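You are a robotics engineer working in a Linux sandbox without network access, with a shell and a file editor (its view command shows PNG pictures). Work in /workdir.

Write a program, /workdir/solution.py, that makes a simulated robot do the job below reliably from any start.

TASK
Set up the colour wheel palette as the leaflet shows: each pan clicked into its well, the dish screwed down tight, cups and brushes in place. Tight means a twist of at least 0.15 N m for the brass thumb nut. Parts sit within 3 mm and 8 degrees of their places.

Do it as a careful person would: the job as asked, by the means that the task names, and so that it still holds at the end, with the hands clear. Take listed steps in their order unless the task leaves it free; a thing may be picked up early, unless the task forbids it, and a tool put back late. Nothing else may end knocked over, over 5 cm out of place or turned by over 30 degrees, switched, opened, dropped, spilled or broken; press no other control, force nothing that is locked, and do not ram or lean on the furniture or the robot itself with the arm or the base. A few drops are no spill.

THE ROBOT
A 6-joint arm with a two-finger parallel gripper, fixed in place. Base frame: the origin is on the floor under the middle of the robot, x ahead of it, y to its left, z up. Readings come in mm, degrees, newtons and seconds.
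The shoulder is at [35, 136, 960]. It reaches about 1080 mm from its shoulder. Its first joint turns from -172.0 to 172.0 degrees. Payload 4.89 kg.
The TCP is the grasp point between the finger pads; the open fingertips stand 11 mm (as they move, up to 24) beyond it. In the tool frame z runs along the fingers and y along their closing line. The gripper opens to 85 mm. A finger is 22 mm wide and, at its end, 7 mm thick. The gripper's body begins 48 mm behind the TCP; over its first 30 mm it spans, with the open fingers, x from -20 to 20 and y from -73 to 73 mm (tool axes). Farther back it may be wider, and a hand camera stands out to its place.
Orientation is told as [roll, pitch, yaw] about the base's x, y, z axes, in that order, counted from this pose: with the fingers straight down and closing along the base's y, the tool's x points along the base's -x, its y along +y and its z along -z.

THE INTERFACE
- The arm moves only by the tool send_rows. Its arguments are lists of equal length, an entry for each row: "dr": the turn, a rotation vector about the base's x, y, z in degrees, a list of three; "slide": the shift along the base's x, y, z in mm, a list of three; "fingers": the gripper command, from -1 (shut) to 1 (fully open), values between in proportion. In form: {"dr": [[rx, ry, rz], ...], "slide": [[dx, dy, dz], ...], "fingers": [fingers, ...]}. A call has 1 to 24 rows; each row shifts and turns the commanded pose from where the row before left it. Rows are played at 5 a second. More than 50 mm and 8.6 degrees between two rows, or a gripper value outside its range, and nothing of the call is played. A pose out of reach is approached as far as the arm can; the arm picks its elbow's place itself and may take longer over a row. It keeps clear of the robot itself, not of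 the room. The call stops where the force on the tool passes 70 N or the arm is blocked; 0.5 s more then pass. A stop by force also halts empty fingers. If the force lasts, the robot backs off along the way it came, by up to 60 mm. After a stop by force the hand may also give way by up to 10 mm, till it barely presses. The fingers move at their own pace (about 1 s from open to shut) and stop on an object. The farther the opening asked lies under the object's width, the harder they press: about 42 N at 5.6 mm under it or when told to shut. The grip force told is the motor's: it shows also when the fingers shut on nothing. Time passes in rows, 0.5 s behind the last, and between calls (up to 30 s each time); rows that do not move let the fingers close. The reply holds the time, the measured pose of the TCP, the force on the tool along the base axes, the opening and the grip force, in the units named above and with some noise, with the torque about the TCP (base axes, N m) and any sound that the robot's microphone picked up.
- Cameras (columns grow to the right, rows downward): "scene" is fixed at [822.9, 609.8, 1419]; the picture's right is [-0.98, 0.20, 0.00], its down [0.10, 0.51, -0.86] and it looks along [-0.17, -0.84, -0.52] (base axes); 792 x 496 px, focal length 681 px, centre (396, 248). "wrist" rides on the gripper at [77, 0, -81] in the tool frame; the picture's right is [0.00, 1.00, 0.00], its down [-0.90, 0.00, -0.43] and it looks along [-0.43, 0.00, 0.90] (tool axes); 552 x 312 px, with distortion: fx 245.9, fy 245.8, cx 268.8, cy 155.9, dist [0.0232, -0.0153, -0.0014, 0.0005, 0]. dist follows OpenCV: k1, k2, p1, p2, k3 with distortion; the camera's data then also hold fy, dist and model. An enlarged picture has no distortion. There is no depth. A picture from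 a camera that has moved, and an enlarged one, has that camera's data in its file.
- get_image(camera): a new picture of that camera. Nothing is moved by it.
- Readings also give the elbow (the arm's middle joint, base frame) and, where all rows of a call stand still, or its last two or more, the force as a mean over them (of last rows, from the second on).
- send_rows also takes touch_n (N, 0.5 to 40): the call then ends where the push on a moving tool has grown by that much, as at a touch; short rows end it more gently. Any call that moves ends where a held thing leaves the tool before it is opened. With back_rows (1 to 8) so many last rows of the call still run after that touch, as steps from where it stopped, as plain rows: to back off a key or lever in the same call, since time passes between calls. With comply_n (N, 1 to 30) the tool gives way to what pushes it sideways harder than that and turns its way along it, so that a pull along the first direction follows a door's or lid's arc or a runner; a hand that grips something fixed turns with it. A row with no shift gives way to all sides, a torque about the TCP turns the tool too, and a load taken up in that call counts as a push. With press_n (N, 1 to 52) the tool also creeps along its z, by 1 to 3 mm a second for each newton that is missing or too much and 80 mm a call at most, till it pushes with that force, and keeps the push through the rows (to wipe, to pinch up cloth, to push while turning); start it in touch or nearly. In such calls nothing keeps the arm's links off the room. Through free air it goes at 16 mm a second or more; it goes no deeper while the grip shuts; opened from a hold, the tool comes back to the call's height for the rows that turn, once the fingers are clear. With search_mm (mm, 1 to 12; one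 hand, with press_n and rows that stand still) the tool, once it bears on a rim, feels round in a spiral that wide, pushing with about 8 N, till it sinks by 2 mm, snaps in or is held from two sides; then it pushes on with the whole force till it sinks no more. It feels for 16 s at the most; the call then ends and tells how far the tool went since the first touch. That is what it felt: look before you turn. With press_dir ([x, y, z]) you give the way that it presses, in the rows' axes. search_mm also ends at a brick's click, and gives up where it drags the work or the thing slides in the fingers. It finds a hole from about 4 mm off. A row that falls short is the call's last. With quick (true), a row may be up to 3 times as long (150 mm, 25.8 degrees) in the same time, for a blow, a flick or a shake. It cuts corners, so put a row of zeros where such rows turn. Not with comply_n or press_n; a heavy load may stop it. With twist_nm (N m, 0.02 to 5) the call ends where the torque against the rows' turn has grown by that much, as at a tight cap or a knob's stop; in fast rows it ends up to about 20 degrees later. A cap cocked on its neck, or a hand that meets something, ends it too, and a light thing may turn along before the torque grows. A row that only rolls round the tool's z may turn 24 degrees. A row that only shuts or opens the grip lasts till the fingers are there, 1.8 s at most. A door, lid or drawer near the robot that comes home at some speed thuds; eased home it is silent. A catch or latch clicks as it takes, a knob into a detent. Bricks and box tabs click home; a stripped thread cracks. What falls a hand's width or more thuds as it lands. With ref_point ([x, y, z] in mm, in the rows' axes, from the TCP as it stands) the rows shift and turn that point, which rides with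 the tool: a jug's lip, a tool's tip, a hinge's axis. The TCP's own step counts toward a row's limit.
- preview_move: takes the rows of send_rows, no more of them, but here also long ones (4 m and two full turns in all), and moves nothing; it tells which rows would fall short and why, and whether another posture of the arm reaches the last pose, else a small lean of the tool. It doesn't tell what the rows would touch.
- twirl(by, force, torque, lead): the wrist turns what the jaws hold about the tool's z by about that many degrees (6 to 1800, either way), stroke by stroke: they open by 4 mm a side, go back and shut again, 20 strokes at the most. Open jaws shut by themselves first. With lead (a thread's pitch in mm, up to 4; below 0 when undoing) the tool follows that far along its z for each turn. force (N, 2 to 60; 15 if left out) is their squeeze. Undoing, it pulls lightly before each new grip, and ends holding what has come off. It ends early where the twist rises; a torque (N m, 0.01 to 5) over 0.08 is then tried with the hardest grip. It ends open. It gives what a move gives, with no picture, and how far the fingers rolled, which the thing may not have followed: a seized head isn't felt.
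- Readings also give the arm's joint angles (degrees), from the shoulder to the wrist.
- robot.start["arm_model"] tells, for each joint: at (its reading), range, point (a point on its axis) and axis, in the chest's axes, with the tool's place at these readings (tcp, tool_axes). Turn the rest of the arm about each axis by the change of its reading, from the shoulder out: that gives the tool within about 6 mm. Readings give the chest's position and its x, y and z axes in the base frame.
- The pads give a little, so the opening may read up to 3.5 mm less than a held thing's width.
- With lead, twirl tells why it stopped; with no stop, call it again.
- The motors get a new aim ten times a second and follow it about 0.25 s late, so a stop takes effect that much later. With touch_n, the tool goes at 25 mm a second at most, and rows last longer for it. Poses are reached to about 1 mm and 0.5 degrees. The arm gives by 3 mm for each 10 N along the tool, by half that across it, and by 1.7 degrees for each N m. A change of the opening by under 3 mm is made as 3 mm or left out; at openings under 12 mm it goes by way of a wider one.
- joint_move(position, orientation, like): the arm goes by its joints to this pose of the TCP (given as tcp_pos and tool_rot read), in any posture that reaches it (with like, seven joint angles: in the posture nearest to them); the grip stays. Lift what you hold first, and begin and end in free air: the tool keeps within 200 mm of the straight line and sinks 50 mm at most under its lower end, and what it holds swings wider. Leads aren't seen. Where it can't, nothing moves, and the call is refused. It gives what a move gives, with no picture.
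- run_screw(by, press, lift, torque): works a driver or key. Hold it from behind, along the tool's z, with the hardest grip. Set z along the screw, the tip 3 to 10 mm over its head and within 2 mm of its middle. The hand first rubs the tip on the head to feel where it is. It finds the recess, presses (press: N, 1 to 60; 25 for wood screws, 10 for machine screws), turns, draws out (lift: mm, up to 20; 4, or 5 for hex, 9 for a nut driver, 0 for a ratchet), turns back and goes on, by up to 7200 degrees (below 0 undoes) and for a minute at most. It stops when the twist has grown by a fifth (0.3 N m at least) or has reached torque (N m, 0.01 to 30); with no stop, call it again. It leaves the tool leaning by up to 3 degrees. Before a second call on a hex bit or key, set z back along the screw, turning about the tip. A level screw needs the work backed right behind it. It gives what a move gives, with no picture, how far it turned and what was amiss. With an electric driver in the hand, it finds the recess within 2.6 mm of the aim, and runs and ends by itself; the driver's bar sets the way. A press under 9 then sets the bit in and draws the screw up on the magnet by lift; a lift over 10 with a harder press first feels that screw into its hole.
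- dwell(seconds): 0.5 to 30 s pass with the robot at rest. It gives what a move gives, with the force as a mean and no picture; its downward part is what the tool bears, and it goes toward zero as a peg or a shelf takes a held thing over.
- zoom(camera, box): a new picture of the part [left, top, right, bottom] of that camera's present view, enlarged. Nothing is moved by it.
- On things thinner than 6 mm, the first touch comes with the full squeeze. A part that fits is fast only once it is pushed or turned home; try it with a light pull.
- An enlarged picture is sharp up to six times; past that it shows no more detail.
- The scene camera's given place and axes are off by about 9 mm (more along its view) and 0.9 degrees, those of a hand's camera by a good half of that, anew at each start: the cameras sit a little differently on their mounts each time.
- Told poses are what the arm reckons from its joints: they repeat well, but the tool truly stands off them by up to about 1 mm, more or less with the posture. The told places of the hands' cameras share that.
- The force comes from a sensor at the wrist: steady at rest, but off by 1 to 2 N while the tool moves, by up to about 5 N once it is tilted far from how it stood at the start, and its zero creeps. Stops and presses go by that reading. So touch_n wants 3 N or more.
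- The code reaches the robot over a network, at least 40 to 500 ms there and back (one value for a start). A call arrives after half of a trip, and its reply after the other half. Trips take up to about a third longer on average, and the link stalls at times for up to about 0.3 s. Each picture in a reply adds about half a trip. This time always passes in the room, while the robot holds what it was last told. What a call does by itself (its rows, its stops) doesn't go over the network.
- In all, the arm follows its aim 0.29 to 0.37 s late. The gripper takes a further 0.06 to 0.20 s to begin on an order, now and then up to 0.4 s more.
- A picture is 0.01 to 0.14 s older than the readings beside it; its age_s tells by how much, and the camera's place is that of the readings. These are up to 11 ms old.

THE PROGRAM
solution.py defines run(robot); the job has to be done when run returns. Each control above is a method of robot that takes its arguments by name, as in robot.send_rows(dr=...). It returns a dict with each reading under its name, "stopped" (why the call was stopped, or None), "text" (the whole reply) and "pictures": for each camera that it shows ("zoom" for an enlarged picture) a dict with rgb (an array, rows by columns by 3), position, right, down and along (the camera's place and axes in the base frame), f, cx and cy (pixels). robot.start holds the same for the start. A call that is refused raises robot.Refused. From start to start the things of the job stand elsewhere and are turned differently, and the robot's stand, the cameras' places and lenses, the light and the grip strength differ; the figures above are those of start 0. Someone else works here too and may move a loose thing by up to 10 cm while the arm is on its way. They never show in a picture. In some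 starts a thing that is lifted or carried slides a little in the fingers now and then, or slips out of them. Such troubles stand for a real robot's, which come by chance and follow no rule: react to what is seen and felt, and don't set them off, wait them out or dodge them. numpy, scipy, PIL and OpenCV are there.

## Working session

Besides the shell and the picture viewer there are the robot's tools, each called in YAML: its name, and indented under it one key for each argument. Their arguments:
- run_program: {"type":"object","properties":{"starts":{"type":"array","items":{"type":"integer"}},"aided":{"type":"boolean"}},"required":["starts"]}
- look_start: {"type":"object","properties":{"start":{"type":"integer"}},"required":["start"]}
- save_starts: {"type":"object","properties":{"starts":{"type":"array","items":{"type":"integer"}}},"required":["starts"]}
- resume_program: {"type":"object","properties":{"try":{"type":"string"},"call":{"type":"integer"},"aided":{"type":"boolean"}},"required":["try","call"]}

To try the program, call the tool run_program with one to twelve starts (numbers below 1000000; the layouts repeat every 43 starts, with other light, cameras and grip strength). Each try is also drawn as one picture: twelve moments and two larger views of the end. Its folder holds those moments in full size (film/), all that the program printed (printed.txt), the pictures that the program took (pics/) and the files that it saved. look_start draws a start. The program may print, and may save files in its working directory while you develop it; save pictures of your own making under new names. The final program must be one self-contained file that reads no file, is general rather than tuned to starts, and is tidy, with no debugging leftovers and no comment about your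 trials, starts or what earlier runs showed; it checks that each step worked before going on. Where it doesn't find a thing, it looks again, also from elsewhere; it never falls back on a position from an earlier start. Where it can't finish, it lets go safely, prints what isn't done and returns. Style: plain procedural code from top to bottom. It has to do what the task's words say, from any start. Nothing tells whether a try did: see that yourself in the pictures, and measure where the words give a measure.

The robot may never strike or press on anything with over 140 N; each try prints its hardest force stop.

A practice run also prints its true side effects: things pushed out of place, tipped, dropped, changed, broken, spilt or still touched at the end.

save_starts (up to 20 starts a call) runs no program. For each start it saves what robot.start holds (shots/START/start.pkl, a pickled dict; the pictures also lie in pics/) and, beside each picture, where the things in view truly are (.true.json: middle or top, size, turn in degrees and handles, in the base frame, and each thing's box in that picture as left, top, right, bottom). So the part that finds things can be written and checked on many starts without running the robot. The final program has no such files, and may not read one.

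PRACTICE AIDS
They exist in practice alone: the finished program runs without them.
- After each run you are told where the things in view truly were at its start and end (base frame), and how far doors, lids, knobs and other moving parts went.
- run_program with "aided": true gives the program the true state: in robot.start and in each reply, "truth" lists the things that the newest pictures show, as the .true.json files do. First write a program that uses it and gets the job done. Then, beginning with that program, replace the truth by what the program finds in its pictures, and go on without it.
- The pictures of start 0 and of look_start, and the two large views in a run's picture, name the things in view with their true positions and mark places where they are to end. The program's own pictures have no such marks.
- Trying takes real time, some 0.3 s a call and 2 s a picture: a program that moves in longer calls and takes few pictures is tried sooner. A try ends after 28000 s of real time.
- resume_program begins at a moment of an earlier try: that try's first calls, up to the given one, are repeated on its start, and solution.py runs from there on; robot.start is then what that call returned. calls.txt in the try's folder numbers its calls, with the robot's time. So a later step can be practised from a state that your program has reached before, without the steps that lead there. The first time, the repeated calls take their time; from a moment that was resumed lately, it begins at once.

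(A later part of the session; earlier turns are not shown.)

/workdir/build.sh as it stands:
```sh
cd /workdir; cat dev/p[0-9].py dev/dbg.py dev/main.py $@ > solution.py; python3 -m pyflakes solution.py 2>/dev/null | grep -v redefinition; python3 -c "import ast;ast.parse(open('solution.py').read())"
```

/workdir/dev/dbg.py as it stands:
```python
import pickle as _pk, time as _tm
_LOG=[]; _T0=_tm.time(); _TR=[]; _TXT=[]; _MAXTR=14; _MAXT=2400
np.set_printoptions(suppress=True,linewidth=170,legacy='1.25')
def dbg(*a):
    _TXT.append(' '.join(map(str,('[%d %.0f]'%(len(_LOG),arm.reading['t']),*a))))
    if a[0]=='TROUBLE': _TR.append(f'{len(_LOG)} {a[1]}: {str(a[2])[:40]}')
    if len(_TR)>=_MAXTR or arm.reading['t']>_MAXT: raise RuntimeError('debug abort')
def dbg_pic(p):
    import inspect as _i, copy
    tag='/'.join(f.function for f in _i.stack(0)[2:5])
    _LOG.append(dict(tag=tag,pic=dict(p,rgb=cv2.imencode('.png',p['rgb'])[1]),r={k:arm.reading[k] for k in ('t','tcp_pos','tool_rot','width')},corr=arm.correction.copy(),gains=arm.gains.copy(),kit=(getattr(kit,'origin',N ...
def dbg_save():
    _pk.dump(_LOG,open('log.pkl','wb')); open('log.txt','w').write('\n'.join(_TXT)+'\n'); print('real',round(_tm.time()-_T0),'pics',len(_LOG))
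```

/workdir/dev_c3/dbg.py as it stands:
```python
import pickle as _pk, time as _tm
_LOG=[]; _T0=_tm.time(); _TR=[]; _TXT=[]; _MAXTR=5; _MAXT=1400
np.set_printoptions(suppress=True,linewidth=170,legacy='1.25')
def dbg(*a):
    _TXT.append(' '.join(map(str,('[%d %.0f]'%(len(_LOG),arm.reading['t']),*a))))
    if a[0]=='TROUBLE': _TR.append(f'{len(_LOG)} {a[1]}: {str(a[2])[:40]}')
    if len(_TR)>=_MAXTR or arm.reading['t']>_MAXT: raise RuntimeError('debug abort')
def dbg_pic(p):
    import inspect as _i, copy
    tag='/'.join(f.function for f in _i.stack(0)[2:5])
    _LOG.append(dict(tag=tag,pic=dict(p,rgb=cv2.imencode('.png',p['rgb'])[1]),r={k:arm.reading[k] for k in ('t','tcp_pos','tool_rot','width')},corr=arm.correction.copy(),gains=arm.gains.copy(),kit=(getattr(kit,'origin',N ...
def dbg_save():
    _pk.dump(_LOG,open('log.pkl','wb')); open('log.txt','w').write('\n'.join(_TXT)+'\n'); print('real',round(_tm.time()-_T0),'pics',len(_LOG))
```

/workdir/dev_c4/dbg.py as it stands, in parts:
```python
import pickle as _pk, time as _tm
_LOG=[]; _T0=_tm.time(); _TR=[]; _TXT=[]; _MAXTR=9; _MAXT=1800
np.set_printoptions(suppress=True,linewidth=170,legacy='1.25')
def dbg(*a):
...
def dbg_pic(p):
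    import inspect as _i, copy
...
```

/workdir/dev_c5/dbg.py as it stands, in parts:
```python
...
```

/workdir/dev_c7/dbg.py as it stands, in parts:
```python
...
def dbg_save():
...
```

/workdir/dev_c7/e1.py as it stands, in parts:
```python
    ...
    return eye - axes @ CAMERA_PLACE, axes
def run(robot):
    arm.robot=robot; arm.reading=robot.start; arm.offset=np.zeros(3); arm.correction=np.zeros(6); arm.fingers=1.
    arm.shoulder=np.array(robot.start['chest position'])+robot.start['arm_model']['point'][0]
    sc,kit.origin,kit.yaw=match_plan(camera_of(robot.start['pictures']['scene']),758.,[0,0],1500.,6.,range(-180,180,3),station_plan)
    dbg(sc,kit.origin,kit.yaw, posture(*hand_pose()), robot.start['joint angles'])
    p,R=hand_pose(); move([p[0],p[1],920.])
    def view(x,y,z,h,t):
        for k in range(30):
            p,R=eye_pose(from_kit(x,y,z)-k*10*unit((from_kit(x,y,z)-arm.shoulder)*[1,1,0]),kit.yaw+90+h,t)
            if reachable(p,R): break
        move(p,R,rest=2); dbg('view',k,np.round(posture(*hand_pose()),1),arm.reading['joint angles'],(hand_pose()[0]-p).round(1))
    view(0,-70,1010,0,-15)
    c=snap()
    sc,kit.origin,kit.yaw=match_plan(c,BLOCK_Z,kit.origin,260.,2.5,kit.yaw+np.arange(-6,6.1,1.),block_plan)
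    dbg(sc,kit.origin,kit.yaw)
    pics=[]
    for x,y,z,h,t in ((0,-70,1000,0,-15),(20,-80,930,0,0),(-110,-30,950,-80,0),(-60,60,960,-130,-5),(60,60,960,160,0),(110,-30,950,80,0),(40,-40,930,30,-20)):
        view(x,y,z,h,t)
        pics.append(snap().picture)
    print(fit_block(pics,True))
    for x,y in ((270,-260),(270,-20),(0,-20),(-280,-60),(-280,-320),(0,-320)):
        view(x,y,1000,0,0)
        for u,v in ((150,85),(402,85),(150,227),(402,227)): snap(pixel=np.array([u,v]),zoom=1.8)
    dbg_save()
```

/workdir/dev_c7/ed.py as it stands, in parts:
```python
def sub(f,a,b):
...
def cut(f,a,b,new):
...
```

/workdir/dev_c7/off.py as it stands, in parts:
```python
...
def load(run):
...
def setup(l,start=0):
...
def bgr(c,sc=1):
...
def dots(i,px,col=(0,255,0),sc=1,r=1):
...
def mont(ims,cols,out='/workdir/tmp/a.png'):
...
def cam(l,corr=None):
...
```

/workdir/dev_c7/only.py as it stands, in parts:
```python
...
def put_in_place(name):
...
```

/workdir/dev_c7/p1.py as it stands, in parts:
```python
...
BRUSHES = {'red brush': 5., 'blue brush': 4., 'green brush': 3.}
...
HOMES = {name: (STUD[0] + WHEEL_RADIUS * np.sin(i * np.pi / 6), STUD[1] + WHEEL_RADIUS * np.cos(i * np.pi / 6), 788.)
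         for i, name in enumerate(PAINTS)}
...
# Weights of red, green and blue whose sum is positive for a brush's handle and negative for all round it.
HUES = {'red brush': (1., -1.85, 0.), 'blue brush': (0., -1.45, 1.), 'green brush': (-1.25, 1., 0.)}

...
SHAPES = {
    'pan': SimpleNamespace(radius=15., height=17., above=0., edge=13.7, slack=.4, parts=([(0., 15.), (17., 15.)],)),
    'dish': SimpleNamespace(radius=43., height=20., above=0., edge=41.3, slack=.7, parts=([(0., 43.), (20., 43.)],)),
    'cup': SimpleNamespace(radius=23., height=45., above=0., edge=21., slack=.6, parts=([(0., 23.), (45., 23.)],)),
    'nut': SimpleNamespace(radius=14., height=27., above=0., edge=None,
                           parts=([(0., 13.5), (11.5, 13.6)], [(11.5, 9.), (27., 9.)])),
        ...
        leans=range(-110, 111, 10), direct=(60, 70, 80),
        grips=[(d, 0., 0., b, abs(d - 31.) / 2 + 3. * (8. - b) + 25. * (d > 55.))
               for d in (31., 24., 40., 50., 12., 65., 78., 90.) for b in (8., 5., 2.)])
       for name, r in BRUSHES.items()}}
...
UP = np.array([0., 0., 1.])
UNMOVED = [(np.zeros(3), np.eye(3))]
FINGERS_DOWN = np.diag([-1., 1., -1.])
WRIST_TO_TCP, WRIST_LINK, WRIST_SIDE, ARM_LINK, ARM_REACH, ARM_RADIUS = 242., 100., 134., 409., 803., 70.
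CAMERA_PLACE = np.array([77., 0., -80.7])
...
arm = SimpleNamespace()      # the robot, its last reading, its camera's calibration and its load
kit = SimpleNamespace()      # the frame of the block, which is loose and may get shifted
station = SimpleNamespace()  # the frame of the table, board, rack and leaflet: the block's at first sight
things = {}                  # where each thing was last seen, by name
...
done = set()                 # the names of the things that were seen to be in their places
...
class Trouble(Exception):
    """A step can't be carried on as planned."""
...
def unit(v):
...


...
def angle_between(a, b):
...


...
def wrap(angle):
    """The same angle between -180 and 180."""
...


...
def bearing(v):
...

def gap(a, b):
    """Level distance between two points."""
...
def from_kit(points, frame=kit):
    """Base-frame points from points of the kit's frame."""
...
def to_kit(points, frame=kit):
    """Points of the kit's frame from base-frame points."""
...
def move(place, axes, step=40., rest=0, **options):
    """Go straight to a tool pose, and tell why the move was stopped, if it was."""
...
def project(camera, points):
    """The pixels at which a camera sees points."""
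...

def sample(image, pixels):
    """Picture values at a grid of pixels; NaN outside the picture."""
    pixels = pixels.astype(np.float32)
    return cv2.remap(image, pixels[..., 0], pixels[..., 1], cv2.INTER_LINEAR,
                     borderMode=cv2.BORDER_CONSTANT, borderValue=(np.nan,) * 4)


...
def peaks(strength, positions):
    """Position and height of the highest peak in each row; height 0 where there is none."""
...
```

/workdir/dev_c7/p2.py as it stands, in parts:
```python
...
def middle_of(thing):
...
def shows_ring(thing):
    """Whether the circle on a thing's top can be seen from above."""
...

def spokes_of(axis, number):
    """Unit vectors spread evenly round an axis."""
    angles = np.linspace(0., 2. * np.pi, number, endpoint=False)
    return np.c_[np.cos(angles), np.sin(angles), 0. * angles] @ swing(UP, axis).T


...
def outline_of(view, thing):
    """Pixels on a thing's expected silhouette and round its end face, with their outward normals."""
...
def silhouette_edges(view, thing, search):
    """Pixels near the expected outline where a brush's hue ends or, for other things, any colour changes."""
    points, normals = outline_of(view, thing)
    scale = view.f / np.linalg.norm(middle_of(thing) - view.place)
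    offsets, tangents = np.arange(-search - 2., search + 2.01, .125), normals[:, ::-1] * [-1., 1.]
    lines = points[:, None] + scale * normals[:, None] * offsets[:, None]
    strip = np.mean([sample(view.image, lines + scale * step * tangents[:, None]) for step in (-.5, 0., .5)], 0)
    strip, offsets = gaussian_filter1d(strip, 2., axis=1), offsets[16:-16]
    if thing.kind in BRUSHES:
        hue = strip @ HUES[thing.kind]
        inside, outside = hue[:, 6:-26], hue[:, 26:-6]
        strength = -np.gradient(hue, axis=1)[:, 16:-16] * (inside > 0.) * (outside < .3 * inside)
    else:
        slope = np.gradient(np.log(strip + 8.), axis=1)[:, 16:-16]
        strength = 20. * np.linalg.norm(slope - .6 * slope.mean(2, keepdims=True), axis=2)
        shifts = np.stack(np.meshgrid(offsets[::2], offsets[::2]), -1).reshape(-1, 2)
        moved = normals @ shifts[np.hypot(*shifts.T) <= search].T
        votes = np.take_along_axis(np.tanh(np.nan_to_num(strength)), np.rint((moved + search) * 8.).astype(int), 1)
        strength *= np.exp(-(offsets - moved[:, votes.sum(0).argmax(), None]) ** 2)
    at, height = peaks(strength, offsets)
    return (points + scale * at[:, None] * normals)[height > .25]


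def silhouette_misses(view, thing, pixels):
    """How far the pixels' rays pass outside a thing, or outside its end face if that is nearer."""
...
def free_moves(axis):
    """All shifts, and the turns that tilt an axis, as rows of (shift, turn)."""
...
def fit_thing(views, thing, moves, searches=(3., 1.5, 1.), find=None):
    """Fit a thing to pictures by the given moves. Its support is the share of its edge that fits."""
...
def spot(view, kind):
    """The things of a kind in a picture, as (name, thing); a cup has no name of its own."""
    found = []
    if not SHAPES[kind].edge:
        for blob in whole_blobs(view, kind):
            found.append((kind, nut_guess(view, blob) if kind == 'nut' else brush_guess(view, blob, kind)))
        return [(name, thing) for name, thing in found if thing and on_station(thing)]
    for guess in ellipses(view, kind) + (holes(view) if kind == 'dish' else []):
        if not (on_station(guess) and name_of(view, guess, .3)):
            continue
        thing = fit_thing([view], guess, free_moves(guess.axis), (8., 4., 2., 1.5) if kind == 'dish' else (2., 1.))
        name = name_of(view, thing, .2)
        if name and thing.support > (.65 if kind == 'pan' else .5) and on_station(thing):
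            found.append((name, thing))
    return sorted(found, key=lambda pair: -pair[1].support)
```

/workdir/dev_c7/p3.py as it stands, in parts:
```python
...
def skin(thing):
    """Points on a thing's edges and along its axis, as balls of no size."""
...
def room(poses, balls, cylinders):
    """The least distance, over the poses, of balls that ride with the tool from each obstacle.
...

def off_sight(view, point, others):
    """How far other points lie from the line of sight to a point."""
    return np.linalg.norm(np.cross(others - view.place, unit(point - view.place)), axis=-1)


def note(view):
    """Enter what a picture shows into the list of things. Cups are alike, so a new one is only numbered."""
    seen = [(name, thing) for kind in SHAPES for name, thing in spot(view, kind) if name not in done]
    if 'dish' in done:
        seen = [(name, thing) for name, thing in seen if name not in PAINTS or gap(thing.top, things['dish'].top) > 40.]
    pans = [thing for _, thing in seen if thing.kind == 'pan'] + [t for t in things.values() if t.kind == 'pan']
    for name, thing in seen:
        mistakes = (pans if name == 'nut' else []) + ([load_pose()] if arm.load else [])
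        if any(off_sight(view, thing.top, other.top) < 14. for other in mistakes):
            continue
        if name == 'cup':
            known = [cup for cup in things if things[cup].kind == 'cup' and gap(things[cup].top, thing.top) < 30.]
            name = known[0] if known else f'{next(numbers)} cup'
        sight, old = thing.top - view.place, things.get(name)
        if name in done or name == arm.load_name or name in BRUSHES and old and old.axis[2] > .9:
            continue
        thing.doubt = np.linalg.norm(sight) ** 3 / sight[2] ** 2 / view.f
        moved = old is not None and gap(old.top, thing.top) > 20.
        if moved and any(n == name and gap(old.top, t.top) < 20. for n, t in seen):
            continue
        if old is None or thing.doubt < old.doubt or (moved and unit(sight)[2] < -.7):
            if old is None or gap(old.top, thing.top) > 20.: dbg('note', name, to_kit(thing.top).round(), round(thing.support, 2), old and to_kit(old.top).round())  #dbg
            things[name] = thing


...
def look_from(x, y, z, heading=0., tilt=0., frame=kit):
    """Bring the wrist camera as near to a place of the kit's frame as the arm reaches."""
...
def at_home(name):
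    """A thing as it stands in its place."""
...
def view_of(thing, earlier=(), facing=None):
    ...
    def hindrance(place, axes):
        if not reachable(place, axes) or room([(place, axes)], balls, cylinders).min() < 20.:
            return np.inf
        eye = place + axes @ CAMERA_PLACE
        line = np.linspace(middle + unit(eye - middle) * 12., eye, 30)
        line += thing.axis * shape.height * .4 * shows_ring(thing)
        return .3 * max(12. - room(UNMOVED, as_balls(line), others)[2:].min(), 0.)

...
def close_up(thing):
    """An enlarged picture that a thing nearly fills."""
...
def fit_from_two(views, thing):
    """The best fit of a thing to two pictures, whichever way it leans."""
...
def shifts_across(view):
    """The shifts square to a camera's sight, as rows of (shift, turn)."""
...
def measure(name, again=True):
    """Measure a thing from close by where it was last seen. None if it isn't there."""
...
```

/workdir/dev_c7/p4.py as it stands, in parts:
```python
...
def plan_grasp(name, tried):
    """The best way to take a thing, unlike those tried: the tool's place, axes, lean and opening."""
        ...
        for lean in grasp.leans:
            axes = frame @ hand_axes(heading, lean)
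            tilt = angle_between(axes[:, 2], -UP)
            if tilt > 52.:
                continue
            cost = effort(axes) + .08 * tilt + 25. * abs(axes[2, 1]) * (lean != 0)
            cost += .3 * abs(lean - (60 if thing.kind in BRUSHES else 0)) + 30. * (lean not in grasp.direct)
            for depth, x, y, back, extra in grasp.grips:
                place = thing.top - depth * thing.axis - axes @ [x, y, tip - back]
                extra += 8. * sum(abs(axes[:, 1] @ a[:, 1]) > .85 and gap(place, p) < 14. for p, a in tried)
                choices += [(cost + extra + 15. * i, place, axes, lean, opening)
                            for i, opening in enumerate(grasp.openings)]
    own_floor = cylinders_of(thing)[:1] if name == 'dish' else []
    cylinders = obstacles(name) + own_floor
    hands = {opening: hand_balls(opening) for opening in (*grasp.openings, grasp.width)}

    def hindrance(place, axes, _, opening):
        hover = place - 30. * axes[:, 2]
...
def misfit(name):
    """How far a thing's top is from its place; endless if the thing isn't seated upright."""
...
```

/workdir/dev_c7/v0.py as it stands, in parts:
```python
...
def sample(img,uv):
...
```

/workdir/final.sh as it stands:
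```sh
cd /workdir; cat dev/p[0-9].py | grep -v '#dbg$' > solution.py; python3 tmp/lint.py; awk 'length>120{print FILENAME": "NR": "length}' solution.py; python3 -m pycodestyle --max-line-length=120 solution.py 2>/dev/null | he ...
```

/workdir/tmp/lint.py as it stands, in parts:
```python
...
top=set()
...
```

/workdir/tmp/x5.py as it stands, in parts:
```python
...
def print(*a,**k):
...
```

```bash
cd /workdir && cat > tmp/va.py <<'E'
import os
WG=float(os.environ.get('WG',1.45)); DEEP=int(os.environ.get('DEEP',18))
HUES['blue brush']=(0.,-WG,1.)
def silhouette_edges(view, thing, search):
    points, normals = outline_of(view, thing)
    scale = view.f / np.linalg.norm(middle_of(thing) - view.place)
    offsets, tangents = np.arange(-search - 3., search + 3.01, .125), normals[:, ::-1] * [-1., 1.]
    lines = points[:, None] + scale * normals[:, None] * offsets[:, None]
    strip = np.mean([sample(view.image, lines + scale * step * tangents[:, None]) for step in (-.5, 0., .5)], 0)
    strip, offsets = gaussian_filter1d(strip, 2., axis=1), offsets[24:-24]
    hue = strip @ HUES[thing.kind]
    n=len(offsets)
    inside, outside = np.maximum(hue[:, 14:14+n],hue[:,24-DEEP:24-DEEP+n]), hue[:, 34:34+n]
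    strength = -np.gradient(hue, axis=1)[:, 24:-24] * (inside > 0.) * (outside < .3 * inside)
    at, height = peaks(strength, offsets)
    return (points + scale * at[:, None] * normals)[height > .25]
E
cat > tmp/h6.py <<'E'
import pickle,sys,numpy as np
a=pickle.load(open('/workdir/tmp/br_base.pkl','rb')); b=pickle.load(open(f'/workdir/tmp/br_{sys.argv[1]}.pkl','rb'))
d=np.array([np.linalg.norm(x[6]-y[6]) for x,y in zip(a,b)]); print('shift',np.percentile(d,[50,90,97]).round(2))
print([(x[0],x[1],x[2][:3],bool(x[4]),round(float(x[5]),2),round(float(y[5]),2),round(float(e),1)) for x,y,e in zip(a,b,d) if e>1.5 or y[5]<x[5]-.08])
E
(WG=1.45 python3 tmp/h5.py v1 tmp/va.py | head -6 > tmp/o1; python3 tmp/h6.py v1 >> tmp/o1) & (WG=1.36 python3 tmp/h5.py v2 tmp/va.py | head -6 > tmp/o2; python3 tmp/h6.py v2 >> tmp/o2); wait; cat tmp/o1 tmp/o2
```

```text
red brush True 75 [0.42 0.47 0.48 0.51 0.51 0.52] 0.57
red brush False 48 [0.55 0.61 0.62 0.65 0.7  0.7 ] 0.76
blue brush True 93 [0.28 0.31 0.33 0.33 0.4  0.41] 0.65
blue brush False 53 [0.23 0.29 0.3  0.31 0.36 0.37] 0.86
green brush True 83 [0.41 0.42 0.43 0.43 0.44 0.45] 0.62
green brush False 50 [0.   0.   0.   0.   0.08 0.19] 0.86
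shift [0.08 0.49 1.08]
[('020_start1', 201, 'blu', True, 0.46, 0.45, 1.6), ('020_start7', 238, 'red', True, 0.5, 0.42, 2.3), ('021_start1', 226, 'blu', True, 0.49, 0.41, 0.2), ('021_start1', 241, 'blu', True, 0.56, 0.44, 0.2), ('021_start15', 213, 'gre', True, 0.69, 0.59, 0.0), ('021_start27', 229, 'blu', True, 0.61, 0.45, 0.8), ('021_start4', 218, 'blu', True, 0.57, 0.31, 0.1), ('021_start4', 228, 'blu', True, 0.53, 0.45, 0.1), ('021_start4', 237, 'gre', True, 0.56, 0.48, 1.5), ('021_start4', 247, 'gre', True, 0.64, 0.54, 2.5), ('025_start6', 210, 'blu', True, 0.39, 0.42, 1.9), ('025_start8', 227, 'blu', True, 0.48, 0.48, 1.8), ('028_start20', 222, 'gre', True, 0.7, 0.61, 0.1), ('028_start21', 205, 'blu', True, 0.59, 0.46, 0.0), ('028_start28', 225, 'blu', True, 0.54, 0.33, 1.3), ('028_start28', 235, 'blu', True, 0.58, 0.47, 0.3), ('031_start36', 235, 'blu', True, 0.1, 0.51, 1.6)]
red brush True 75 [0.42 0.47 0.48 0.51 0.51 0.52] 0.57
red brush False 48 [0.55 0.61 0.62 0.65 0.7  0.7 ] 0.76
blue brush True 93 [0.31 0.32 0.32 0.4  0.41 0.42] 0.66
blue brush False 53 [0.26 0.28 0.3  0.32 0.36 0.38] 0.87
green brush True 83 [0.41 0.42 0.43 0.43 0.44 0.45] 0.62
green brush False 50 [0.   0.   0.   0.   0.08 0.19] 0.86
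shift [0.07 0.5  1.16]
[('020_start1', 201, 'blu', True, 0.46, 0.47, 1.5), ('020_start7', 238, 'red', True, 0.5, 0.42, 2.3), ('021_start1', 211, 'blu', True, 0.49, 0.4, 1.2), ('021_start1', 241, 'blu', True, 0.56, 0.47, 0.2), ('021_start14', 230, 'blu', True, 0.57, 0.47, 1.4), ('021_start15', 213, 'gre', True, 0.69, 0.59, 0.0), ('021_start27', 229, 'blu', True, 0.61, 0.46, 0.8), ('021_start4', 218, 'blu', True, 0.57, 0.31, 0.2), ('021_start4', 237, 'gre', True, 0.56, 0.48, 1.5), ('021_start4', 247, 'gre', True, 0.64, 0.54, 2.5), ('025_start6', 210, 'blu', True, 0.39, 0.44, 1.7), ('025_start8', 227, 'blu', True, 0.48, 0.51, 2.0), ('028_start20', 222, 'gre', True, 0.7, 0.61, 0.1), ('028_start21', 205, 'blu', True, 0.59, 0.48, 0.0), ('028_start28', 225, 'blu', True, 0.54, 0.32, 1.3), ('031_start34', 233, 'blu', True, 0.56, 0.5, 1.6), ('031_start36', 235, 'blu', True, 0.1, 0.42, 1.6)]
```

```bash
cd /workdir && cat > tmp/h7.py <<'E'
exec(open('/workdir/dev/off.py').read())
def dbg(*a): pass
if sys.argv[1]!='-': exec(open(sys.argv[1]).read())
cases=pickle.load(open('/workdir/tmp/brush.pkl','rb')); ims=[]
for c in cases:
    if f"{c['run']}/{c['k']}" not in sys.argv[2:]: continue
    for l in c['ls']: l['pic']['rgb']=cv2.imdecode(l['pic']['rgb'],1)
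    l=c['ls'][0]; setup(l); vars(station).update(l['station']); vs=[cam(l) for l in c['ls']]
    t=l['things'][c['name']]; f=fit_from_two(vs,t); print(c['run'],f.support,to_kit(f.top),angle_between(f.axis,UP))
    for v in vs:
        i=bgr(v,2); e=silhouette_edges(v,f,1.); m=abs(silhouette_misses(v,f,e))<.8
        dots(i,e[m],(0,255,0),2,.8); dots(i,e[~m],(0,0,255),2,1.)
        u,w=(project(v,middle_of(f))*2).astype(int); u=np.clip(u,90,i.shape[1]-90); w=np.clip(w,200,i.shape[0]-200); ims.append(i[w-200:w+200,u-90:u+90])
mont(ims,8)
E
python3 tmp/h7.py tmp/va.py 021_start4/218 028_start28/225 031_start36/235 028_start18/228
```

```text
021_start4 0.3099854643047301 [ 88.626  70.646 875.607] 4.885812747918576
028_start18 0.28366745584972103 [ 90.991  74.012 874.882] 4.257514665262095
028_start28 0.3330197779428588 [ 91.814  69.465 875.603] 1.1895343293965672
031_start36 0.5088117932486919 [ 94.128  69.455 875.187] 1.0908075584292483
```

View /workdir/tmp/a.png

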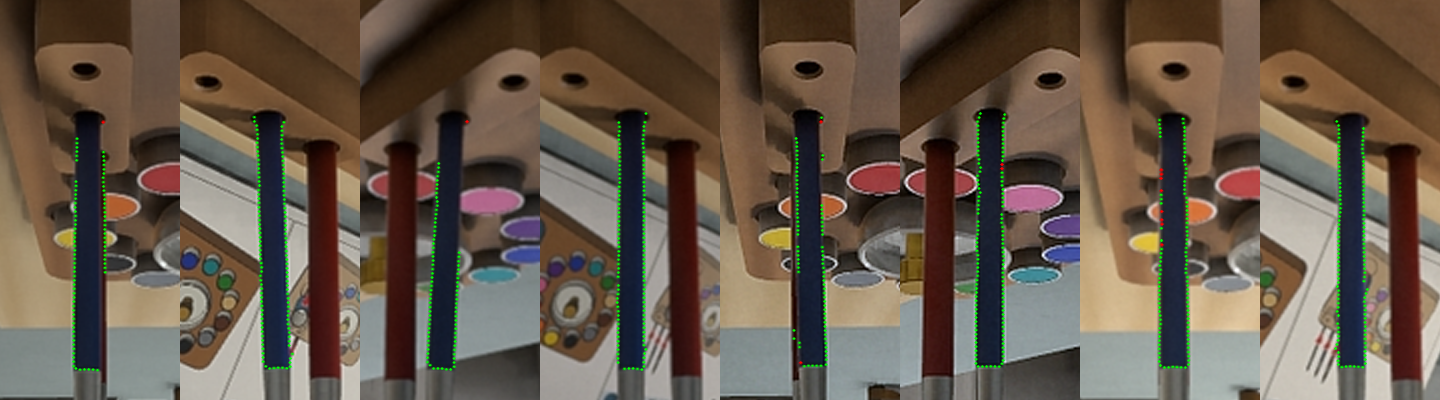

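```bash
cd /workdir && cat > tmp/va.py <<'E'
import os
WG=float(os.environ.get('WG',1.45)); DEEP=int(os.environ.get('DEEP',18)); SOFT=float(os.environ.get('SOFT',.12)); FINE=eval(os.environ.get('FINE','(2.,1.)')); RAW=int(os.environ.get('RAW',0))
HUES['blue brush']=(0.,-WG,1.)
def silhouette_edges(view, thing, search):
    points, normals = outline_of(view, thing)
    scale = view.f / np.linalg.norm(middle_of(thing) - view.place)
    offsets, tangents = np.arange(-search - 2., search + 2.01, .125), normals[:, ::-1] * [-1., 1.]
    lines = points[:, None] + scale * normals[:, None] * offsets[:, None]
    strip = np.mean([sample(view.image, lines + scale * step * tangents[:, None]) for step in (-.5, 0., .5)], 0)
    strip, offsets = gaussian_filter1d(strip, 2., axis=1), offsets[16:-16]
    hue = strip @ HUES[thing.kind]
    deep, inside, outside = hue[:, :-32], hue[:, 6:-26], hue[:, 26:-6]
    strength = -np.gradient(hue, axis=1)[:, 16:-16] * np.maximum(inside > 0., SOFT * (deep > 0.)) * (outside < .3 * inside)
    at, height = peaks(strength, offsets)
    return (points + scale * at[:, None] * normals)[height > .25]
def fit_from_two(views, thing):
    starts=[fit_thing(views, thing, free_moves(thing.axis), (24.,8.,4.), patch_edges)]+[thing]*RAW
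    fits = [fit_thing(views, start, free_moves(start.axis), FINE, silhouette_edges) for start in starts]
    best = max(fits, key=lambda fit: fit.support)
    best.top[2] -= min(room(UNMOVED, skin(best), [])[:2].min(), 0.)
    return best
E
r(){ n=$1; shift; env "$@" python3 tmp/h5.py $n tmp/va.py | head -6 > tmp/o$n; python3 tmp/h6.py $n | cut -c1-900 >> tmp/o$n; }
r v3 WG=1.45 & r v4 WG=1.4 "FINE=(4.,2.,1.)" & wait; cat tmp/ov3 tmp/ov4
```

```text
red brush True 75 [0.48 0.49 0.5  0.5  0.5  0.5 ] 0.57
red brush False 48 [0.55 0.61 0.61 0.65 0.7  0.7 ] 0.77
blue brush True 93 [0.26 0.39 0.41 0.42 0.43 0.44] 0.59
blue brush False 53 [0.23 0.25 0.29 0.31 0.35 0.38] 0.86
green brush True 83 [0.4  0.4  0.4  0.42 0.43 0.44] 0.61
green brush False 50 [0.   0.   0.   0.   0.   0.19] 0.84
shift [0.   0.03 0.08]
[]
red brush True 75 [0.46 0.47 0.49 0.51 0.52 0.52] 0.58
red brush False 48 [0.55 0.61 0.61 0.65 0.7  0.71] 0.76
blue brush True 93 [0.41 0.44 0.46 0.5  0.5  0.51] 0.62
blue brush False 53 [0.28 0.28 0.34 0.42 0.45 0.45] 0.87
green brush True 83 [0.43 0.43 0.45 0.45 0.45 0.45] 0.61
green brush False 50 [0.   0.26 0.32 0.37 0.42 0.72] 0.87
shift [0.05 0.41 1.36]
[('020_start1', 230, 'gre', True, 0.44, 0.52, 2.9), ('020_start1', 243, 'gre', True, 0.61, 0.65, 2.6), ('020_start5', 133, 'blu', False, 0.64, 0.63, 3.7), ('020_start5', 165, 'gre', False, 0.0, 0.77, 4.4), ('020_start5', 191, 'gre', False, 0.23, 0.74, 2.1), ('020_start7', 151, 'blu', False, 0.29, 0.28, 3.3), ('021_start1', 202, 'red', True, 0.52, 0.54, 2.0), ('025_start0', 218, 'blu', False, 0.25, 0.8, 5.3), ('025_start11', 220, 'gre', False, 0.19, 0.72, 2.3), ('025_start5', 257, 'gre', False, 0.0, 0.75, 4.2), ('028_start30', 253, 'gre', False, 0.39, 0.85, 3.8), ('031_start36', 235, 'blu', True, 0.1, 0.58, 1.5)]
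```

```bash
cd /workdir && cp tmp/br_base.pkl tmp/br_base0.pkl; cp tmp/br_v4.pkl tmp/br_base.pkl
r(){ n=$1; shift; env "$@" python3 tmp/h5.py $n tmp/va.py > tmp/o$n; python3 tmp/h6.py $n | cut -c1-900 >> tmp/o$n; }
r v5 WG=1.4 "FINE=(4.,2.,1.)" RAW=1 & r v6 WG=1.4 "FINE=(6.,3.,1.5,1.)" & wait; cat tmp/ov5 tmp/ov6 | cut -c1-700
```

```text
red brush True 75 [0.46 0.47 0.49 0.51 0.52 0.52] 0.58
red brush False 48 [0.55 0.61 0.63 0.65 0.7  0.71] 0.76
blue brush True 93 [0.43 0.44 0.47 0.5  0.51 0.51] 0.62
blue brush False 53 [0.36 0.62 0.63 0.69 0.7  0.71] 0.87
green brush True 83 [0.43 0.45 0.45 0.45 0.45 0.45] 0.61
green brush False 50 [0.   0.42 0.46 0.72 0.73 0.73] 0.87
[('020_start1', 170, 'blue brush', 'inspect', 0.36, [124, 109]), ('020_start7', 217, 'green brush', 'inspect', 0.0, [151, 102]), ('031_start36', 235, 'blue brush', 'not there', 0.58, [123, 119])]
shift [0.   0.04 0.35]
[('020_start1', 170, 'blu', False, 0.28, 0.36, 3.1), ('020_start5', 170, 'gre', False, 0.26, 0.46, 14.4), ('020_start7', 151, 'blu', False, 0.28, 0.76, 5.6), ('021_start1', 271, 'gre', False, 0.32, 0.85, 4.0), ('028_start29', 216, 'gre', False, 0.37, 0.83, 3.2)]
red brush True 75 [0.43 0.47 0.48 0.49 0.51 0.51] 0.58
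red brush False 48 [0.55 0.62 0.62 0.65 0.71 0.71] 0.77
blue brush True 93 [0.43 0.43 0.47 0.5  0.51 0.52] 0.63
blue brush False 53 [0.31 0.62 0.62 0.69 0.69 0.7 ] 0.87
green brush True 83 [0.41 0.43 0.44 0.45 0.45 0.46] 0.61
green brush False 50 [0. 0. 0. 0. 0. 0.] 0.86
[('020_start1', 170, 'blue brush', 'inspect', 0.31, [124, 109]), ('020_start5', 165, 'green brush', 'inspect', 0.0, [122, 124]), ('020_start5', 191, 'green brush', 'inspect', 0.0, [121, 122]), ('020_start7', 217, 'green brush', 'inspect', 0.0, [151, 102]), ('021_start1', 271, 'green brush', 'inspect', 0.0, [123, 124]), ('025_start11', 220, 'green brush', 'inspect', 0.0, [123, 123]), ('025_start5', 257, 'green brush', 'inspect', 0.0, [122, 124]), ('028_start29', 216, 'green brush', 'inspect', 0.0, [123, 124]), ('031_start36', 235, 'blue brush', 'not there', 0.58, [123, 119])]
shift [0.02 0.18 0.92]
[('020_start1', 170, 'blu', False, 0.28, 0.31, 2.2), ('020_start5', 165, 'gre', False, 0.77, 0.0, 5.5), ('020_start5', 170, 'gre', False, 0.26, 0.62, 3.3), ('020_start5', 191, 'gre', False, 0.74, 0.0, 5.6), ('020_start7', 151, 'blu', False, 0.28, 0.76, 5.6), ('021_start1', 271, 'gre', False, 0.32, 0.0, 1.6), ('025_start11', 220, 'gre', False, 0.72, 0.0, 5.5), ('025_start5', 257, 'gre', False, 0.75, 0.0, 5.4), ('028_start26', 209, 'blu', True, 0.41, 0.43, 1.7), ('028_start29', 216, 'gre', False, 0.37, 0.0, 2.3)]
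```

```bash
cd /workdir && cat dev/ed.py && grep -n "def grip" -A22 dev/p4.py | cut -c1-140 && grep -n "def fit_from_two" -A24 dev/p3.py | tail -12 && grep -n "def inspect" -A18 dev/p3.py | cut -c1-120 && grep -n "def put_in_place" -A20 dev/p4.py | cut -c1-120
```

```text
def sub(f,a,b):
    f='/workdir/dev/'+f+'.py'; p=open(f).read(); assert p.count(a)>=1,(f,a); open(f,'w').write(p.replace(a,b))
def cut(f,a,b,new):
    f='/workdir/dev/'+f+'.py'; p=open(f).read(); i=p.index(a); j=p.index(b,i) if b else len(p); open(f,'w').write(p[:i]+new+p[j:])
65:def grip(name, tried):
66-    """Shut the fingers on a thing, and tell the hand's lean from its axis."""
67-    thing = things[name]
68-    place, axes, lean, arm.opening = plan_grasp(name, tried)
69-    tried.append((place, axes))
70-    dbg('pick', name, 'lean', lean, 'tilt', round(angle_between(axes[:, 2], -UP)), 'at', to_kit(place).round(), 'open', arm.opening, 'dep
71-    travel(place - 30. * axes[:, 2], axes, rest=2)
72-    view, arm.tare = close_up(thing), arm.reading['ft_force'][2]
73-    frontal = shows_ring(thing) and (name == 'dish' or unit(view.place - thing.top) @ thing.axis > .6)
74-    still = fit_thing([view], thing, shifts_across(view), (3., 1.5), top_edges if frontal else silhouette_edges)
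75-    dbg('  still', (still.top - thing.top).round(1), round(still.support, 2))  #dbg
76-    if still.support < .45 * thing.support or np.linalg.norm(still.top - thing.top) > (2. if lean == 0 else 3.5):
77-        raise Trouble('it has moved')
78-    if move(place, axes, 5., touch_n=6.) and np.linalg.norm(hand_pose()[0] - place) > 2.5:
79-        raise Trouble('the fingers met something')
80-    settle(place, axes, .9)
81-    set_opening(0.)
82-    take_as_load(name)
83-    check_hold()
84-    return lean
85-
86-
87-def pick(name, tried):
330-    starts = [thing_at(thing.kind, thing.top + pivot * (axis - thing.axis), axis) for axis in axes]
331-    starts = [fit_thing(views, start, free_moves(start.axis), searches, rough) for start in starts]
332-    fits = [fit_thing(views, start, free_moves(start.axis), (2., 1.), fine) for start in starts]
333-    dbg('  two', [round(f.support, 2) for f in fits])  #dbg
334-    best = max(fits, key=lambda fit: fit.support)
335-    if best.axis[2] < .9 or fine is silhouette_edges:
336-        best.top[2] -= min(room(UNMOVED, skin(best), [])[:2].min(), 0.)
337-    return best
338-
339-
340-def shifts_across(view):
341-    """The shifts square to a camera's sight, as rows of (shift, turn)."""
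411:def inspect(name):
412-    """Find a thing, from elsewhere if it isn't where it was, and measure how it lies."""
413-    for _ in leads(name):
414-        thing = measure(name)
415-        if thing:
416-            thing.doubt = 0.
417-            things[name] = thing
418-            unsure.pop(name, None)
419-            dbg('inspect', name, to_kit(thing.top).round(1), 'tilt', round(angle_between(thing.axis, UP)), 'sup', ro
420-            return thing
421-        dbg('not there', name)  #dbg
422-        thing = things.pop(name)
423-        if thing.top[2] > CLEAR_Z:
424-            unsure[name] = thing
425-    raise Trouble('it is not to be found')
386:def put_in_place(name):
387-    """Bring a thing to its place and see that it is there. Tell why that failed, if it did."""
388-    tried, fastened, why = [], name not in PAINTS and name != 'nut', 'it did not stay in its place'
389-    done.discard(name)
390-    for _ in range(9):
391-        try:
392-            thing = inspect(name)
393-            if kit.touched and misfit(name) > 2.:
394-                find_block()
395-            kit.touched = False
396-            if name in BRUSHES and 2.6 < misfit(name) < 11.:
397-                why = 'it leans in its hole'
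398-                straighten(name)
399-            elif fastened and misfit(name) < 2.8:
400-                if name in PAINTS:
401-                    kit.origin = kit.origin + .5 * (thing.top - from_kit(HOMES[name])) * [1., 1., 0.]
402-                done.add(name)
403-                dbg('DONE', name, round(misfit(name), 1))  #dbg
404-                return None
405-            elif name == 'nut' and gap(thing.top, from_kit(HOMES[name])) < 4. and thing.axis[2] > .98:
406-                why = 'it does not run down tight'
```

```bash
cd /workdir && cat > tmp/ed7.py <<'E'
exec(open('/workdir/dev/ed.py').read())
sub('p1',"'blue brush': (0., -1.45, 1.)","'blue brush': (0., -1.4, 1.)")
sub('p1',"""        grips=[(d, 0., 0., b, abs(d - 31.) / 2 + 3. * (8. - b) + 25. * (d > 55.))
               for d in (31., 24., 40., 50., 12., 65., 78., 90.) for b in (8., 5., 2.)])""",
"""        grips=[(d, 0., 0., b, abs(d - 31.) / 2 + 3. * (8. - b) + 25. * (not 10. < d < 55.))
               for d in (31., 24., 40., 50., 12., 4., 65., 78., 90.) for b in (8., 5., 2.)])""")
sub('p1',"WRIST_TO_TCP, WRIST_LINK,","PALM_TO_TCP = 48.\nWRIST_TO_TCP, WRIST_LINK,")
sub('p2',"""        inside, outside = hue[:, 6:-26], hue[:, 26:-6]
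        strength = -np.gradient(hue, axis=1)[:, 16:-16] * (inside > 0.) * (outside < .3 * inside)
""","""        deep, inside, outside = hue[:, :-32], hue[:, 6:-26], hue[:, 26:-6]
        handle = np.maximum(inside > 0., .12 * (deep > 0.))
        strength = -np.gradient(hue, axis=1)[:, 16:-16] * handle * (outside < .3 * inside)
""")
sub('p2',"""    return sorted(found, key=lambda pair: -pair[1].support)
""","""    found.sort(key=lambda pair: -pair[1].support)
    return [(name, thing) for i, (name, thing) in enumerate(found)
            if all(off_sight(view, better.top, thing.top) > .7 * SHAPES[kind].edge for _, better in found[:i])]
""")
sub('p2','''"""The things of a kind in a picture, as (name, thing); a cup has no name of its own."""''',
 '''"""The things of a kind in a picture, as (name, thing), each by its best fit; a cup has no name of its own."""''')
off='''def off_sight(view, point, others):
    """How far other points lie from the line of sight to a point."""
    return np.linalg.norm(np.cross(others - view.place, unit(point - view.place)), axis=-1)


'''
sub('p3',off,'')
sub('p1','def sample(image, pixels):',off+'def sample(image, pixels):')
sub('p3',"""    starts = [fit_thing(views, start, free_moves(start.axis), searches, rough) for start in starts]
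    fits = [fit_thing(views, start, free_moves(start.axis), (2., 1.), fine) for start in starts]
""","""    starts = [fit_thing(views, start, free_moves(start.axis), searches, rough) for start in starts]
    starts, searches = (starts + [thing], (4., 2., 1.)) if thing.kind in BRUSHES else (starts, (2., 1.))
    fits = [fit_thing(views, start, free_moves(start.axis), searches, fine) for start in starts]
""")
sub('p3',"np.linspace(middle + unit(eye - middle) * 12., eye, 30)","np.linspace(middle + unit(eye - middle) * (-60. if stands_tall(thing) else 12.), eye, 40)")
sub('p3',"name in BRUSHES and old and old.axis[2] > .9:","old and stands_tall(old):")
sub('p2','def spokes_of(axis, number):','''def stands_tall(thing):
    """Whether a thing is a brush that stands upright, as it can only in the holder."""
    return thing.kind in BRUSHES and thing.axis[2] > .9


def spokes_of(axis, number):''')
sub('p3',"""        thing = measure(name)
        if thing:
            thing.doubt = 0.
""","""        thing = measure(name)
        twins = twins_of(name, thing) if thing else set()
        if thing and not twins & done:
            for twin in twins:
                del things[twin]
            thing.doubt = 0.
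""")
sub('p3','def inspect(name):','''def twins_of(name, thing):
    """The other names under which this very cup is listed."""
    cups = [other for other in things if other != name and things[other].kind == thing.kind == 'cup']
    return {other for other in cups if gap(middle_of(things[other]), middle_of(thing)) < 35.}


def inspect(name):''')
sub('p4',"""                place = thing.top - depth * thing.axis - axes @ [x, y, tip - back]
""","""                if abs(lean) < 30 and SHAPES[thing.kind].above + depth - (tip - back) > PALM_TO_TCP - 4.:
                    continue
                place = thing.top - depth * thing.axis - axes @ [x, y, tip - back]
""")
cut('p4',"    view, arm.tare = close_up(thing)","    if move(place, axes, 5., touch_n=6.)","""    arm.tare = arm.reading['ft_force'][2]
    if not stands_tall(thing) and sum(gap(place, before) < 14. for before, _ in tried) < 3:
        check_still(thing, 2. if lean == 0 else 3.5)
""")
sub('p4','def grip(name, tried):','''def check_still(thing, tolerance):
    """Make sure that a thing still lies as it was measured."""
    view = close_up(thing)
    frontal = shows_ring(thing) and (thing.kind == 'dish' or unit(view.place - thing.top) @ thing.axis > .6)
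    still = fit_thing([view], thing, shifts_across(view), (3., 1.5), top_edges if frontal else silhouette_edges)
    dbg('  still', (still.top - thing.top).round(1), round(still.support, 2))  #dbg
    if still.support < .45 * thing.support or np.linalg.norm(still.top - thing.top) > tolerance:
        raise Trouble('it has moved')


def grip(name, tried):''')
sub('p4',"""    for _ in range(9):
        try:
            thing = inspect(name)""","""    for attempt in range(9):
        try:
            thing = inspect(name)""")
sub('p4',"2.6 < misfit(name) < 11.:","(2. if attempt < 5 else 2.8) < misfit(name) < 11.:")
E
python3 tmp/ed7.py && sh final.sh && cat > tmp/h8.py <<'E'
exec(open('/workdir/dev/off.py').read())
L=load('031_start34'); l=L[284]; setup(l); vars(station).update(l['station']); arm.load=None; things.update(l['things']); arm.reading=L[284]['r']
for n in BRUSHES:
    for d in ((3,2),(-3,1),(0,-4)):
        things[n]=at_home(n); h=things[n].top.copy(); things[n].top=from_kit(np.add(HOMES[n],(*d,-2))); things[n].axis=unit(np.r_[(things[n].top-h)[:2],100])
        p,a,lean,o=plan_grasp(n,[]); print(n,to_kit(p).round(),lean,o,round(wrap(bearing(a[:,1])-kit.yaw)))
    things[n]=at_home(n)
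E
python3 tmp/h8.py
```

```text
unused top: set()
no doc: ['unit', 'angle_between', 'bearing', 'kind_of', 'middle_of', 'as_balls']
1760 solution.py
red brush [ 58.  72. 855.] 50 24.0 90
red brush [ 54.  68. 854.] 50 24.0 105
red brush [ 56.  64. 854.] 50 24.0 105
blue brush [ 94.  72. 882.] 10 24.0 90
blue brush [ 94.  71. 882.] 10 24.0 -90
blue brush [ 94.  66. 882.] 0 24.0 -90
green brush [134.  68. 854.] 50 24.0 -105
green brush [130.  71. 855.] 50 24.0 -90
green brush [132.  64. 854.] 50 24.0 -105
```

```bash
cd /workdir && cat dev/only.py | head -30; ls -t tmp/x*.py | head -2; head -30 $(ls -t tmp/x*.py | head -1) | cut -c1-200; tail -2 runs/031_start34/calls.txt
```

```text
_pp = put_in_place
def put_in_place(name):
    if name in _ONLY: _pp(name)
tmp/x5.py
tmp/x4.py

# staged test: nut dropped in and round the dish, several times
_MAXTR=14; _MAXT=1200
_pp = put_in_place
_X=[3]
_bh = bring_home
def bring_home(name):
    if name=='nut':
        if not _X[0]: dbg('RECOVERED'); raise RuntimeError('debug abort')
        _X[0]-=1; rng=np.random.default_rng(); top=from_kit(HOMES[name])+rng.uniform(5,32)*level(rng.uniform(0,360))
        axes = plan_release(poses_at(top+30*UP))[1]
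        travel(*pose_for(top+33*UP,axes)); dbg('DROP',name,to_kit(load_pose().top).round())
        set_opening(40.); set_opening(0.); check_hold()
    _bh(name)
_rg=range
def put_in_place(name):
    if name not in ('dish','nut'): return 'skip'
    r=_pp(name)
    if name=='nut' and name not in done and r!='the hand has no way to it': r=_pp(name)
    return r
_pr=print
def print(*a,**k):
    if 'skip' not in str(a) and 'that far' not in str(a): _pr(*a,**k)
733 1188.5 s zoom
734 1192.5 s send_rows
```

```bash
cd /workdir && python3 - <<'E'
import pickle,numpy as np
l=pickle.load(open('runs/031_start34/log.pkl','rb'))[-1]
open('tmp/x6.py','w').write(f'''
def run(robot):
    import traceback
    arm.robot, arm.reading = robot, robot.start
    arm.shoulder=np.array({l['shoulder'].tolist()}); arm.offset=np.array({l['offset'].tolist()}); arm.correction=np.array({l['corr'].tolist()}); arm.gains=np.array({l['gains'].tolist()})
    arm.opening, arm.load, arm.load_name, arm.clicked = 24., None, None, False
    kit.origin,kit.yaw=np.array({l['kit'][0].tolist()}),{float(l['kit'][1])}; kit.touched=False
    station.origin,station.yaw=np.array({l['station']['origin'].tolist()}),{float(l['station']['yaw'])}
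    for n in HOMES: things[n]=at_home(n); done.add(n)
    try:
        for n in ('blue brush','red brush','green brush','blue brush'): print(n, put_in_place(n))
        look_from(0., -200., 1040.)
    except Exception: traceback.print_exc(file=__import__('sys').stdout)
    dbg_save(); print('\\n'.join(t[:110] for t in _TXT if 'settle' not in t))
''')
E
sh build.sh tmp/x6.py
```

```text
(no output)
```

resume_program:
  try: "031_start34"
  call: 734

```text
start 34: the program ran to its end; ended at 1195 s after 1 calls; force stops 0; side effects: none; picture: runs/032_start34/film.png
truly, at the start (base frame, mm): palette block middle [645.0, 290.0, 774.0], turned -90.0 degrees; mixing dish middle [798.0, -71.0, 759.0], turned 98.0 degrees; water cup middle [570.0, 95.0, 771.0], turned -90.0 degrees; water cup middle [788.0, 147.0, 771.0], turned -96.0 degrees; short red brush middle [610.0, -44.0, 767.0], turned -90.0 degrees; short blue brush middle [606.0, 32.0, 766.0], turned -90.0 degrees; short green brush middle [603.0, -6.0, 764.0], turned -90.0 degrees; round yellow pan middle [555.0, 541.0, 757.0], turned 95.0 degrees; round orange pan middle [641.0, 530.0, 757.0], turned -107.0 degrees; round red pan middle [751.0, 633.0, 757.0], turned 70.0 degrees; round pink pan middle [812.0, 599.0, 754.0], turned -52.0 degrees; round purple pan middle [794.0, 421.0, 757.0], turned 149.0 degrees; round blue pan middle [506.0, 263.0, 754.0], turned 167.0 degrees; round teal pan middle [662.0, 467.0, 757.0], turned -163.0 degrees; round green pan middle [608.0, 598.0, 757.0], turned 104.0 degrees; round beige pan middle [519.0, 594.0, 757.0], turned 15.0 degrees
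truly, at the end (base frame, mm): palette block middle [646.0, 291.0, 774.0], turned -90.0 degrees; mixing dish middle [646.0, 330.0, 787.0], turned 87.0 degrees; water cup middle [641.0, 191.0, 793.0], turned -90.0 degrees; water cup middle [579.0, 191.0, 793.0], turned -96.0 degrees; short red brush middle [715.0, 223.0, 854.0], turned -112.0 degrees; short blue brush middle [714.0, 195.0, 852.0], turned 4.0 degrees; short green brush middle [716.0, 171.0, 848.0], turned -101.0 degrees; round yellow pan middle [722.0, 331.0, 780.0], turned 97.0 degrees; round orange pan middle [711.0, 293.0, 780.0], turned -58.0 degrees; round red pan middle [684.0, 265.0, 780.0], turned 134.0 degrees; round pink pan middle [646.0, 255.0, 780.0], turned -22.0 degrees; round purple pan middle [608.0, 265.0, 780.0], turned 139.0 degrees; round blue pan middle [580.0, 293.0, 780.0], turned 149.0 degrees; round teal pan middle [570.0, 331.0, 780.0], turned -144.0 degrees; round green pan middle [580.0, 369.0, 780.0], turned 105.0 degrees; round beige pan middle [608.0, 397.0, 780.0], turned -15.0 degrees
Traceback (most recent call last):
  File "solution.py", line 1821, in run
    for n in ('blue brush','red brush','green brush','blue brush'): print(n, put_in_place(n))
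                                                                             ~~~~~~~~~~~~^^^
  File "solution.py", line 1710, in put_in_place
    thing = inspect(name)
  File "solution.py", line 1295, in inspect
    thing = measure(name)
  File "solution.py", line 1237, in measure
    note(snap(zoom=1.3))
         ~~~~^^^^^^^^^^
  File "solution.py", line 378, in snap
    view = wrist_camera(*hand_pose())
  File "solution.py", line 370, in wrist_camera
    lens = arm.robot.start['pictures']['wrist']
           ~~~~~~~~~~~~~~~~~~~~~~~~~~~^^^^^^^^^
KeyError: 'wrist'
real 770 pics 0
```

```bash
cd /workdir && sed -i "s/^    arm.robot, arm.reading = robot, robot.start/    arm.robot, arm.reading = robot, robot.start; robot.start.setdefault('pictures',{})['wrist']=robot.get_image(camera='wrist')['pictures']['wrist']/" tmp/x6.py && sh build.sh tmp/x6.py
```

```text
(no output)
```

resume_program:
  try: "031_start34"
  call: 734

```text
start 34: the program ran to its end; ended at 1268 s after 46 calls; force stops 0; side effects: none; picture: runs/033_start34/film.png
truly, at the start (base frame, mm): palette block middle [645.0, 290.0, 774.0], turned -90.0 degrees; mixing dish middle [798.0, -71.0, 759.0], turned 98.0 degrees; water cup middle [570.0, 95.0, 771.0], turned -90.0 degrees; water cup middle [788.0, 147.0, 771.0], turned -96.0 degrees; short red brush middle [610.0, -44.0, 767.0], turned -90.0 degrees; short blue brush middle [606.0, 32.0, 766.0], turned -90.0 degrees; short green brush middle [603.0, -6.0, 764.0], turned -90.0 degrees; round yellow pan middle [555.0, 541.0, 757.0], turned 95.0 degrees; round orange pan middle [641.0, 530.0, 757.0], turned -107.0 degrees; round red pan middle [751.0, 633.0, 757.0], turned 70.0 degrees; round pink pan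 middle [812.0, 599.0, 754.0], turned -52.0 degrees; round purple pan middle [794.0, 421.0, 757.0], turned 149.0 degrees; round blue pan middle [506.0, 263.0, 754.0], turned 167.0 degrees; round teal pan middle [662.0, 467.0, 757.0], turned -163.0 degrees; round green pan middle [608.0, 598.0, 757.0], turned 104.0 degrees; round beige pan middle [519.0, 594.0, 757.0], turned 15.0 degrees
truly, at the end (base frame, mm): palette block middle [646.0, 291.0, 774.0], turned -90.0 degrees; mixing dish middle [646.0, 330.0, 787.0], turned 87.0 degrees; water cup middle [641.0, 191.0, 793.0], turned -90.0 degrees; water cup middle [579.0, 191.0, 793.0], turned -96.0 degrees; short red brush middle [715.0, 223.0, 854.0], turned -112.0 degrees; short blue brush middle [716.0, 197.0, 851.0], turned 3.0 degrees; short green brush middle [716.0, 170.0, 848.0], turned -101.0 degrees; round yellow pan middle [722.0, 331.0, 780.0], turned 97.0 degrees; round orange pan middle [711.0, 293.0, 780.0], turned -58.0 degrees; round red pan middle [684.0, 265.0, 780.0], turned 134.0 degrees; round pink pan middle [646.0, 255.0, 780.0], turned -22.0 degrees; round purple pan middle [608.0, 265.0, 780.0], turned 139.0 degrees; round blue pan middle [580.0, 293.0, 780.0], turned 149.0 degrees; round teal pan middle [570.0, 331.0, 780.0], turned -144.0 degrees; round green pan middle [580.0, 369.0, 780.0], turned 105.0 degrees; round beige pan middle [608.0, 397.0, 780.0], turned -15.0 degrees
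blue brush None
red brush None
green brush None
blue brush None
real 67 pics 18
[3 1198]   two [0.69, 0.69]
[3 1198] inspect blue brush [ 96.2  68.1 875. ] tilt 2 sup 0.69
[3 1198] pick blue brush lean 0 tilt 2 at [ 96.  68. 882.] open 24.0 depth -7
[3 1198] travel room [  2.7 -80. ]
[3 1213]   straight [-0.2  0.  -1.9] [-0.2, 0.3, 0.2]
[3 1216] travel room [  0.6 -80. ]
[6 1224]   two [0.67, 0.67]
[6 1224] inspect blue brush [ 92.1  72.7 875.1] tilt 2 sup 0.67
[6 1224] pick blue brush lean 10 tilt 9 at [ 95.  73. 882.] open 24.0 depth -7
[6 1239]   straight [-0.1  0.3 -1.7] [0.0, -0.1, 1.3]
[9 1249]   two [0.68, 0.68]
[9 1249] inspect blue brush [ 93.9  70.1 875.1] tilt 0 sup 0.68
[9 1249] DONE blue brush 0.1
[12 1254]   two [0.63, 0.63]
[12 1254] inspect red brush [ 67.2  69.3 874.4] tilt 0 sup 0.63
[12 1254] DONE red brush 1.1
[15 1259]   two [0.66, 0.66]
[15 1259] inspect green brush [120.3  69.4 875.2] tilt 0 sup 0.66
[15 1259] DONE green brush 0.6
[18 1265]   two [0.68, 0.68]
[18 1265] inspect blue brush [ 94.1  70.6 874.9] tilt 0 sup 0.68
[18 1265] DONE blue brush 0.6
```

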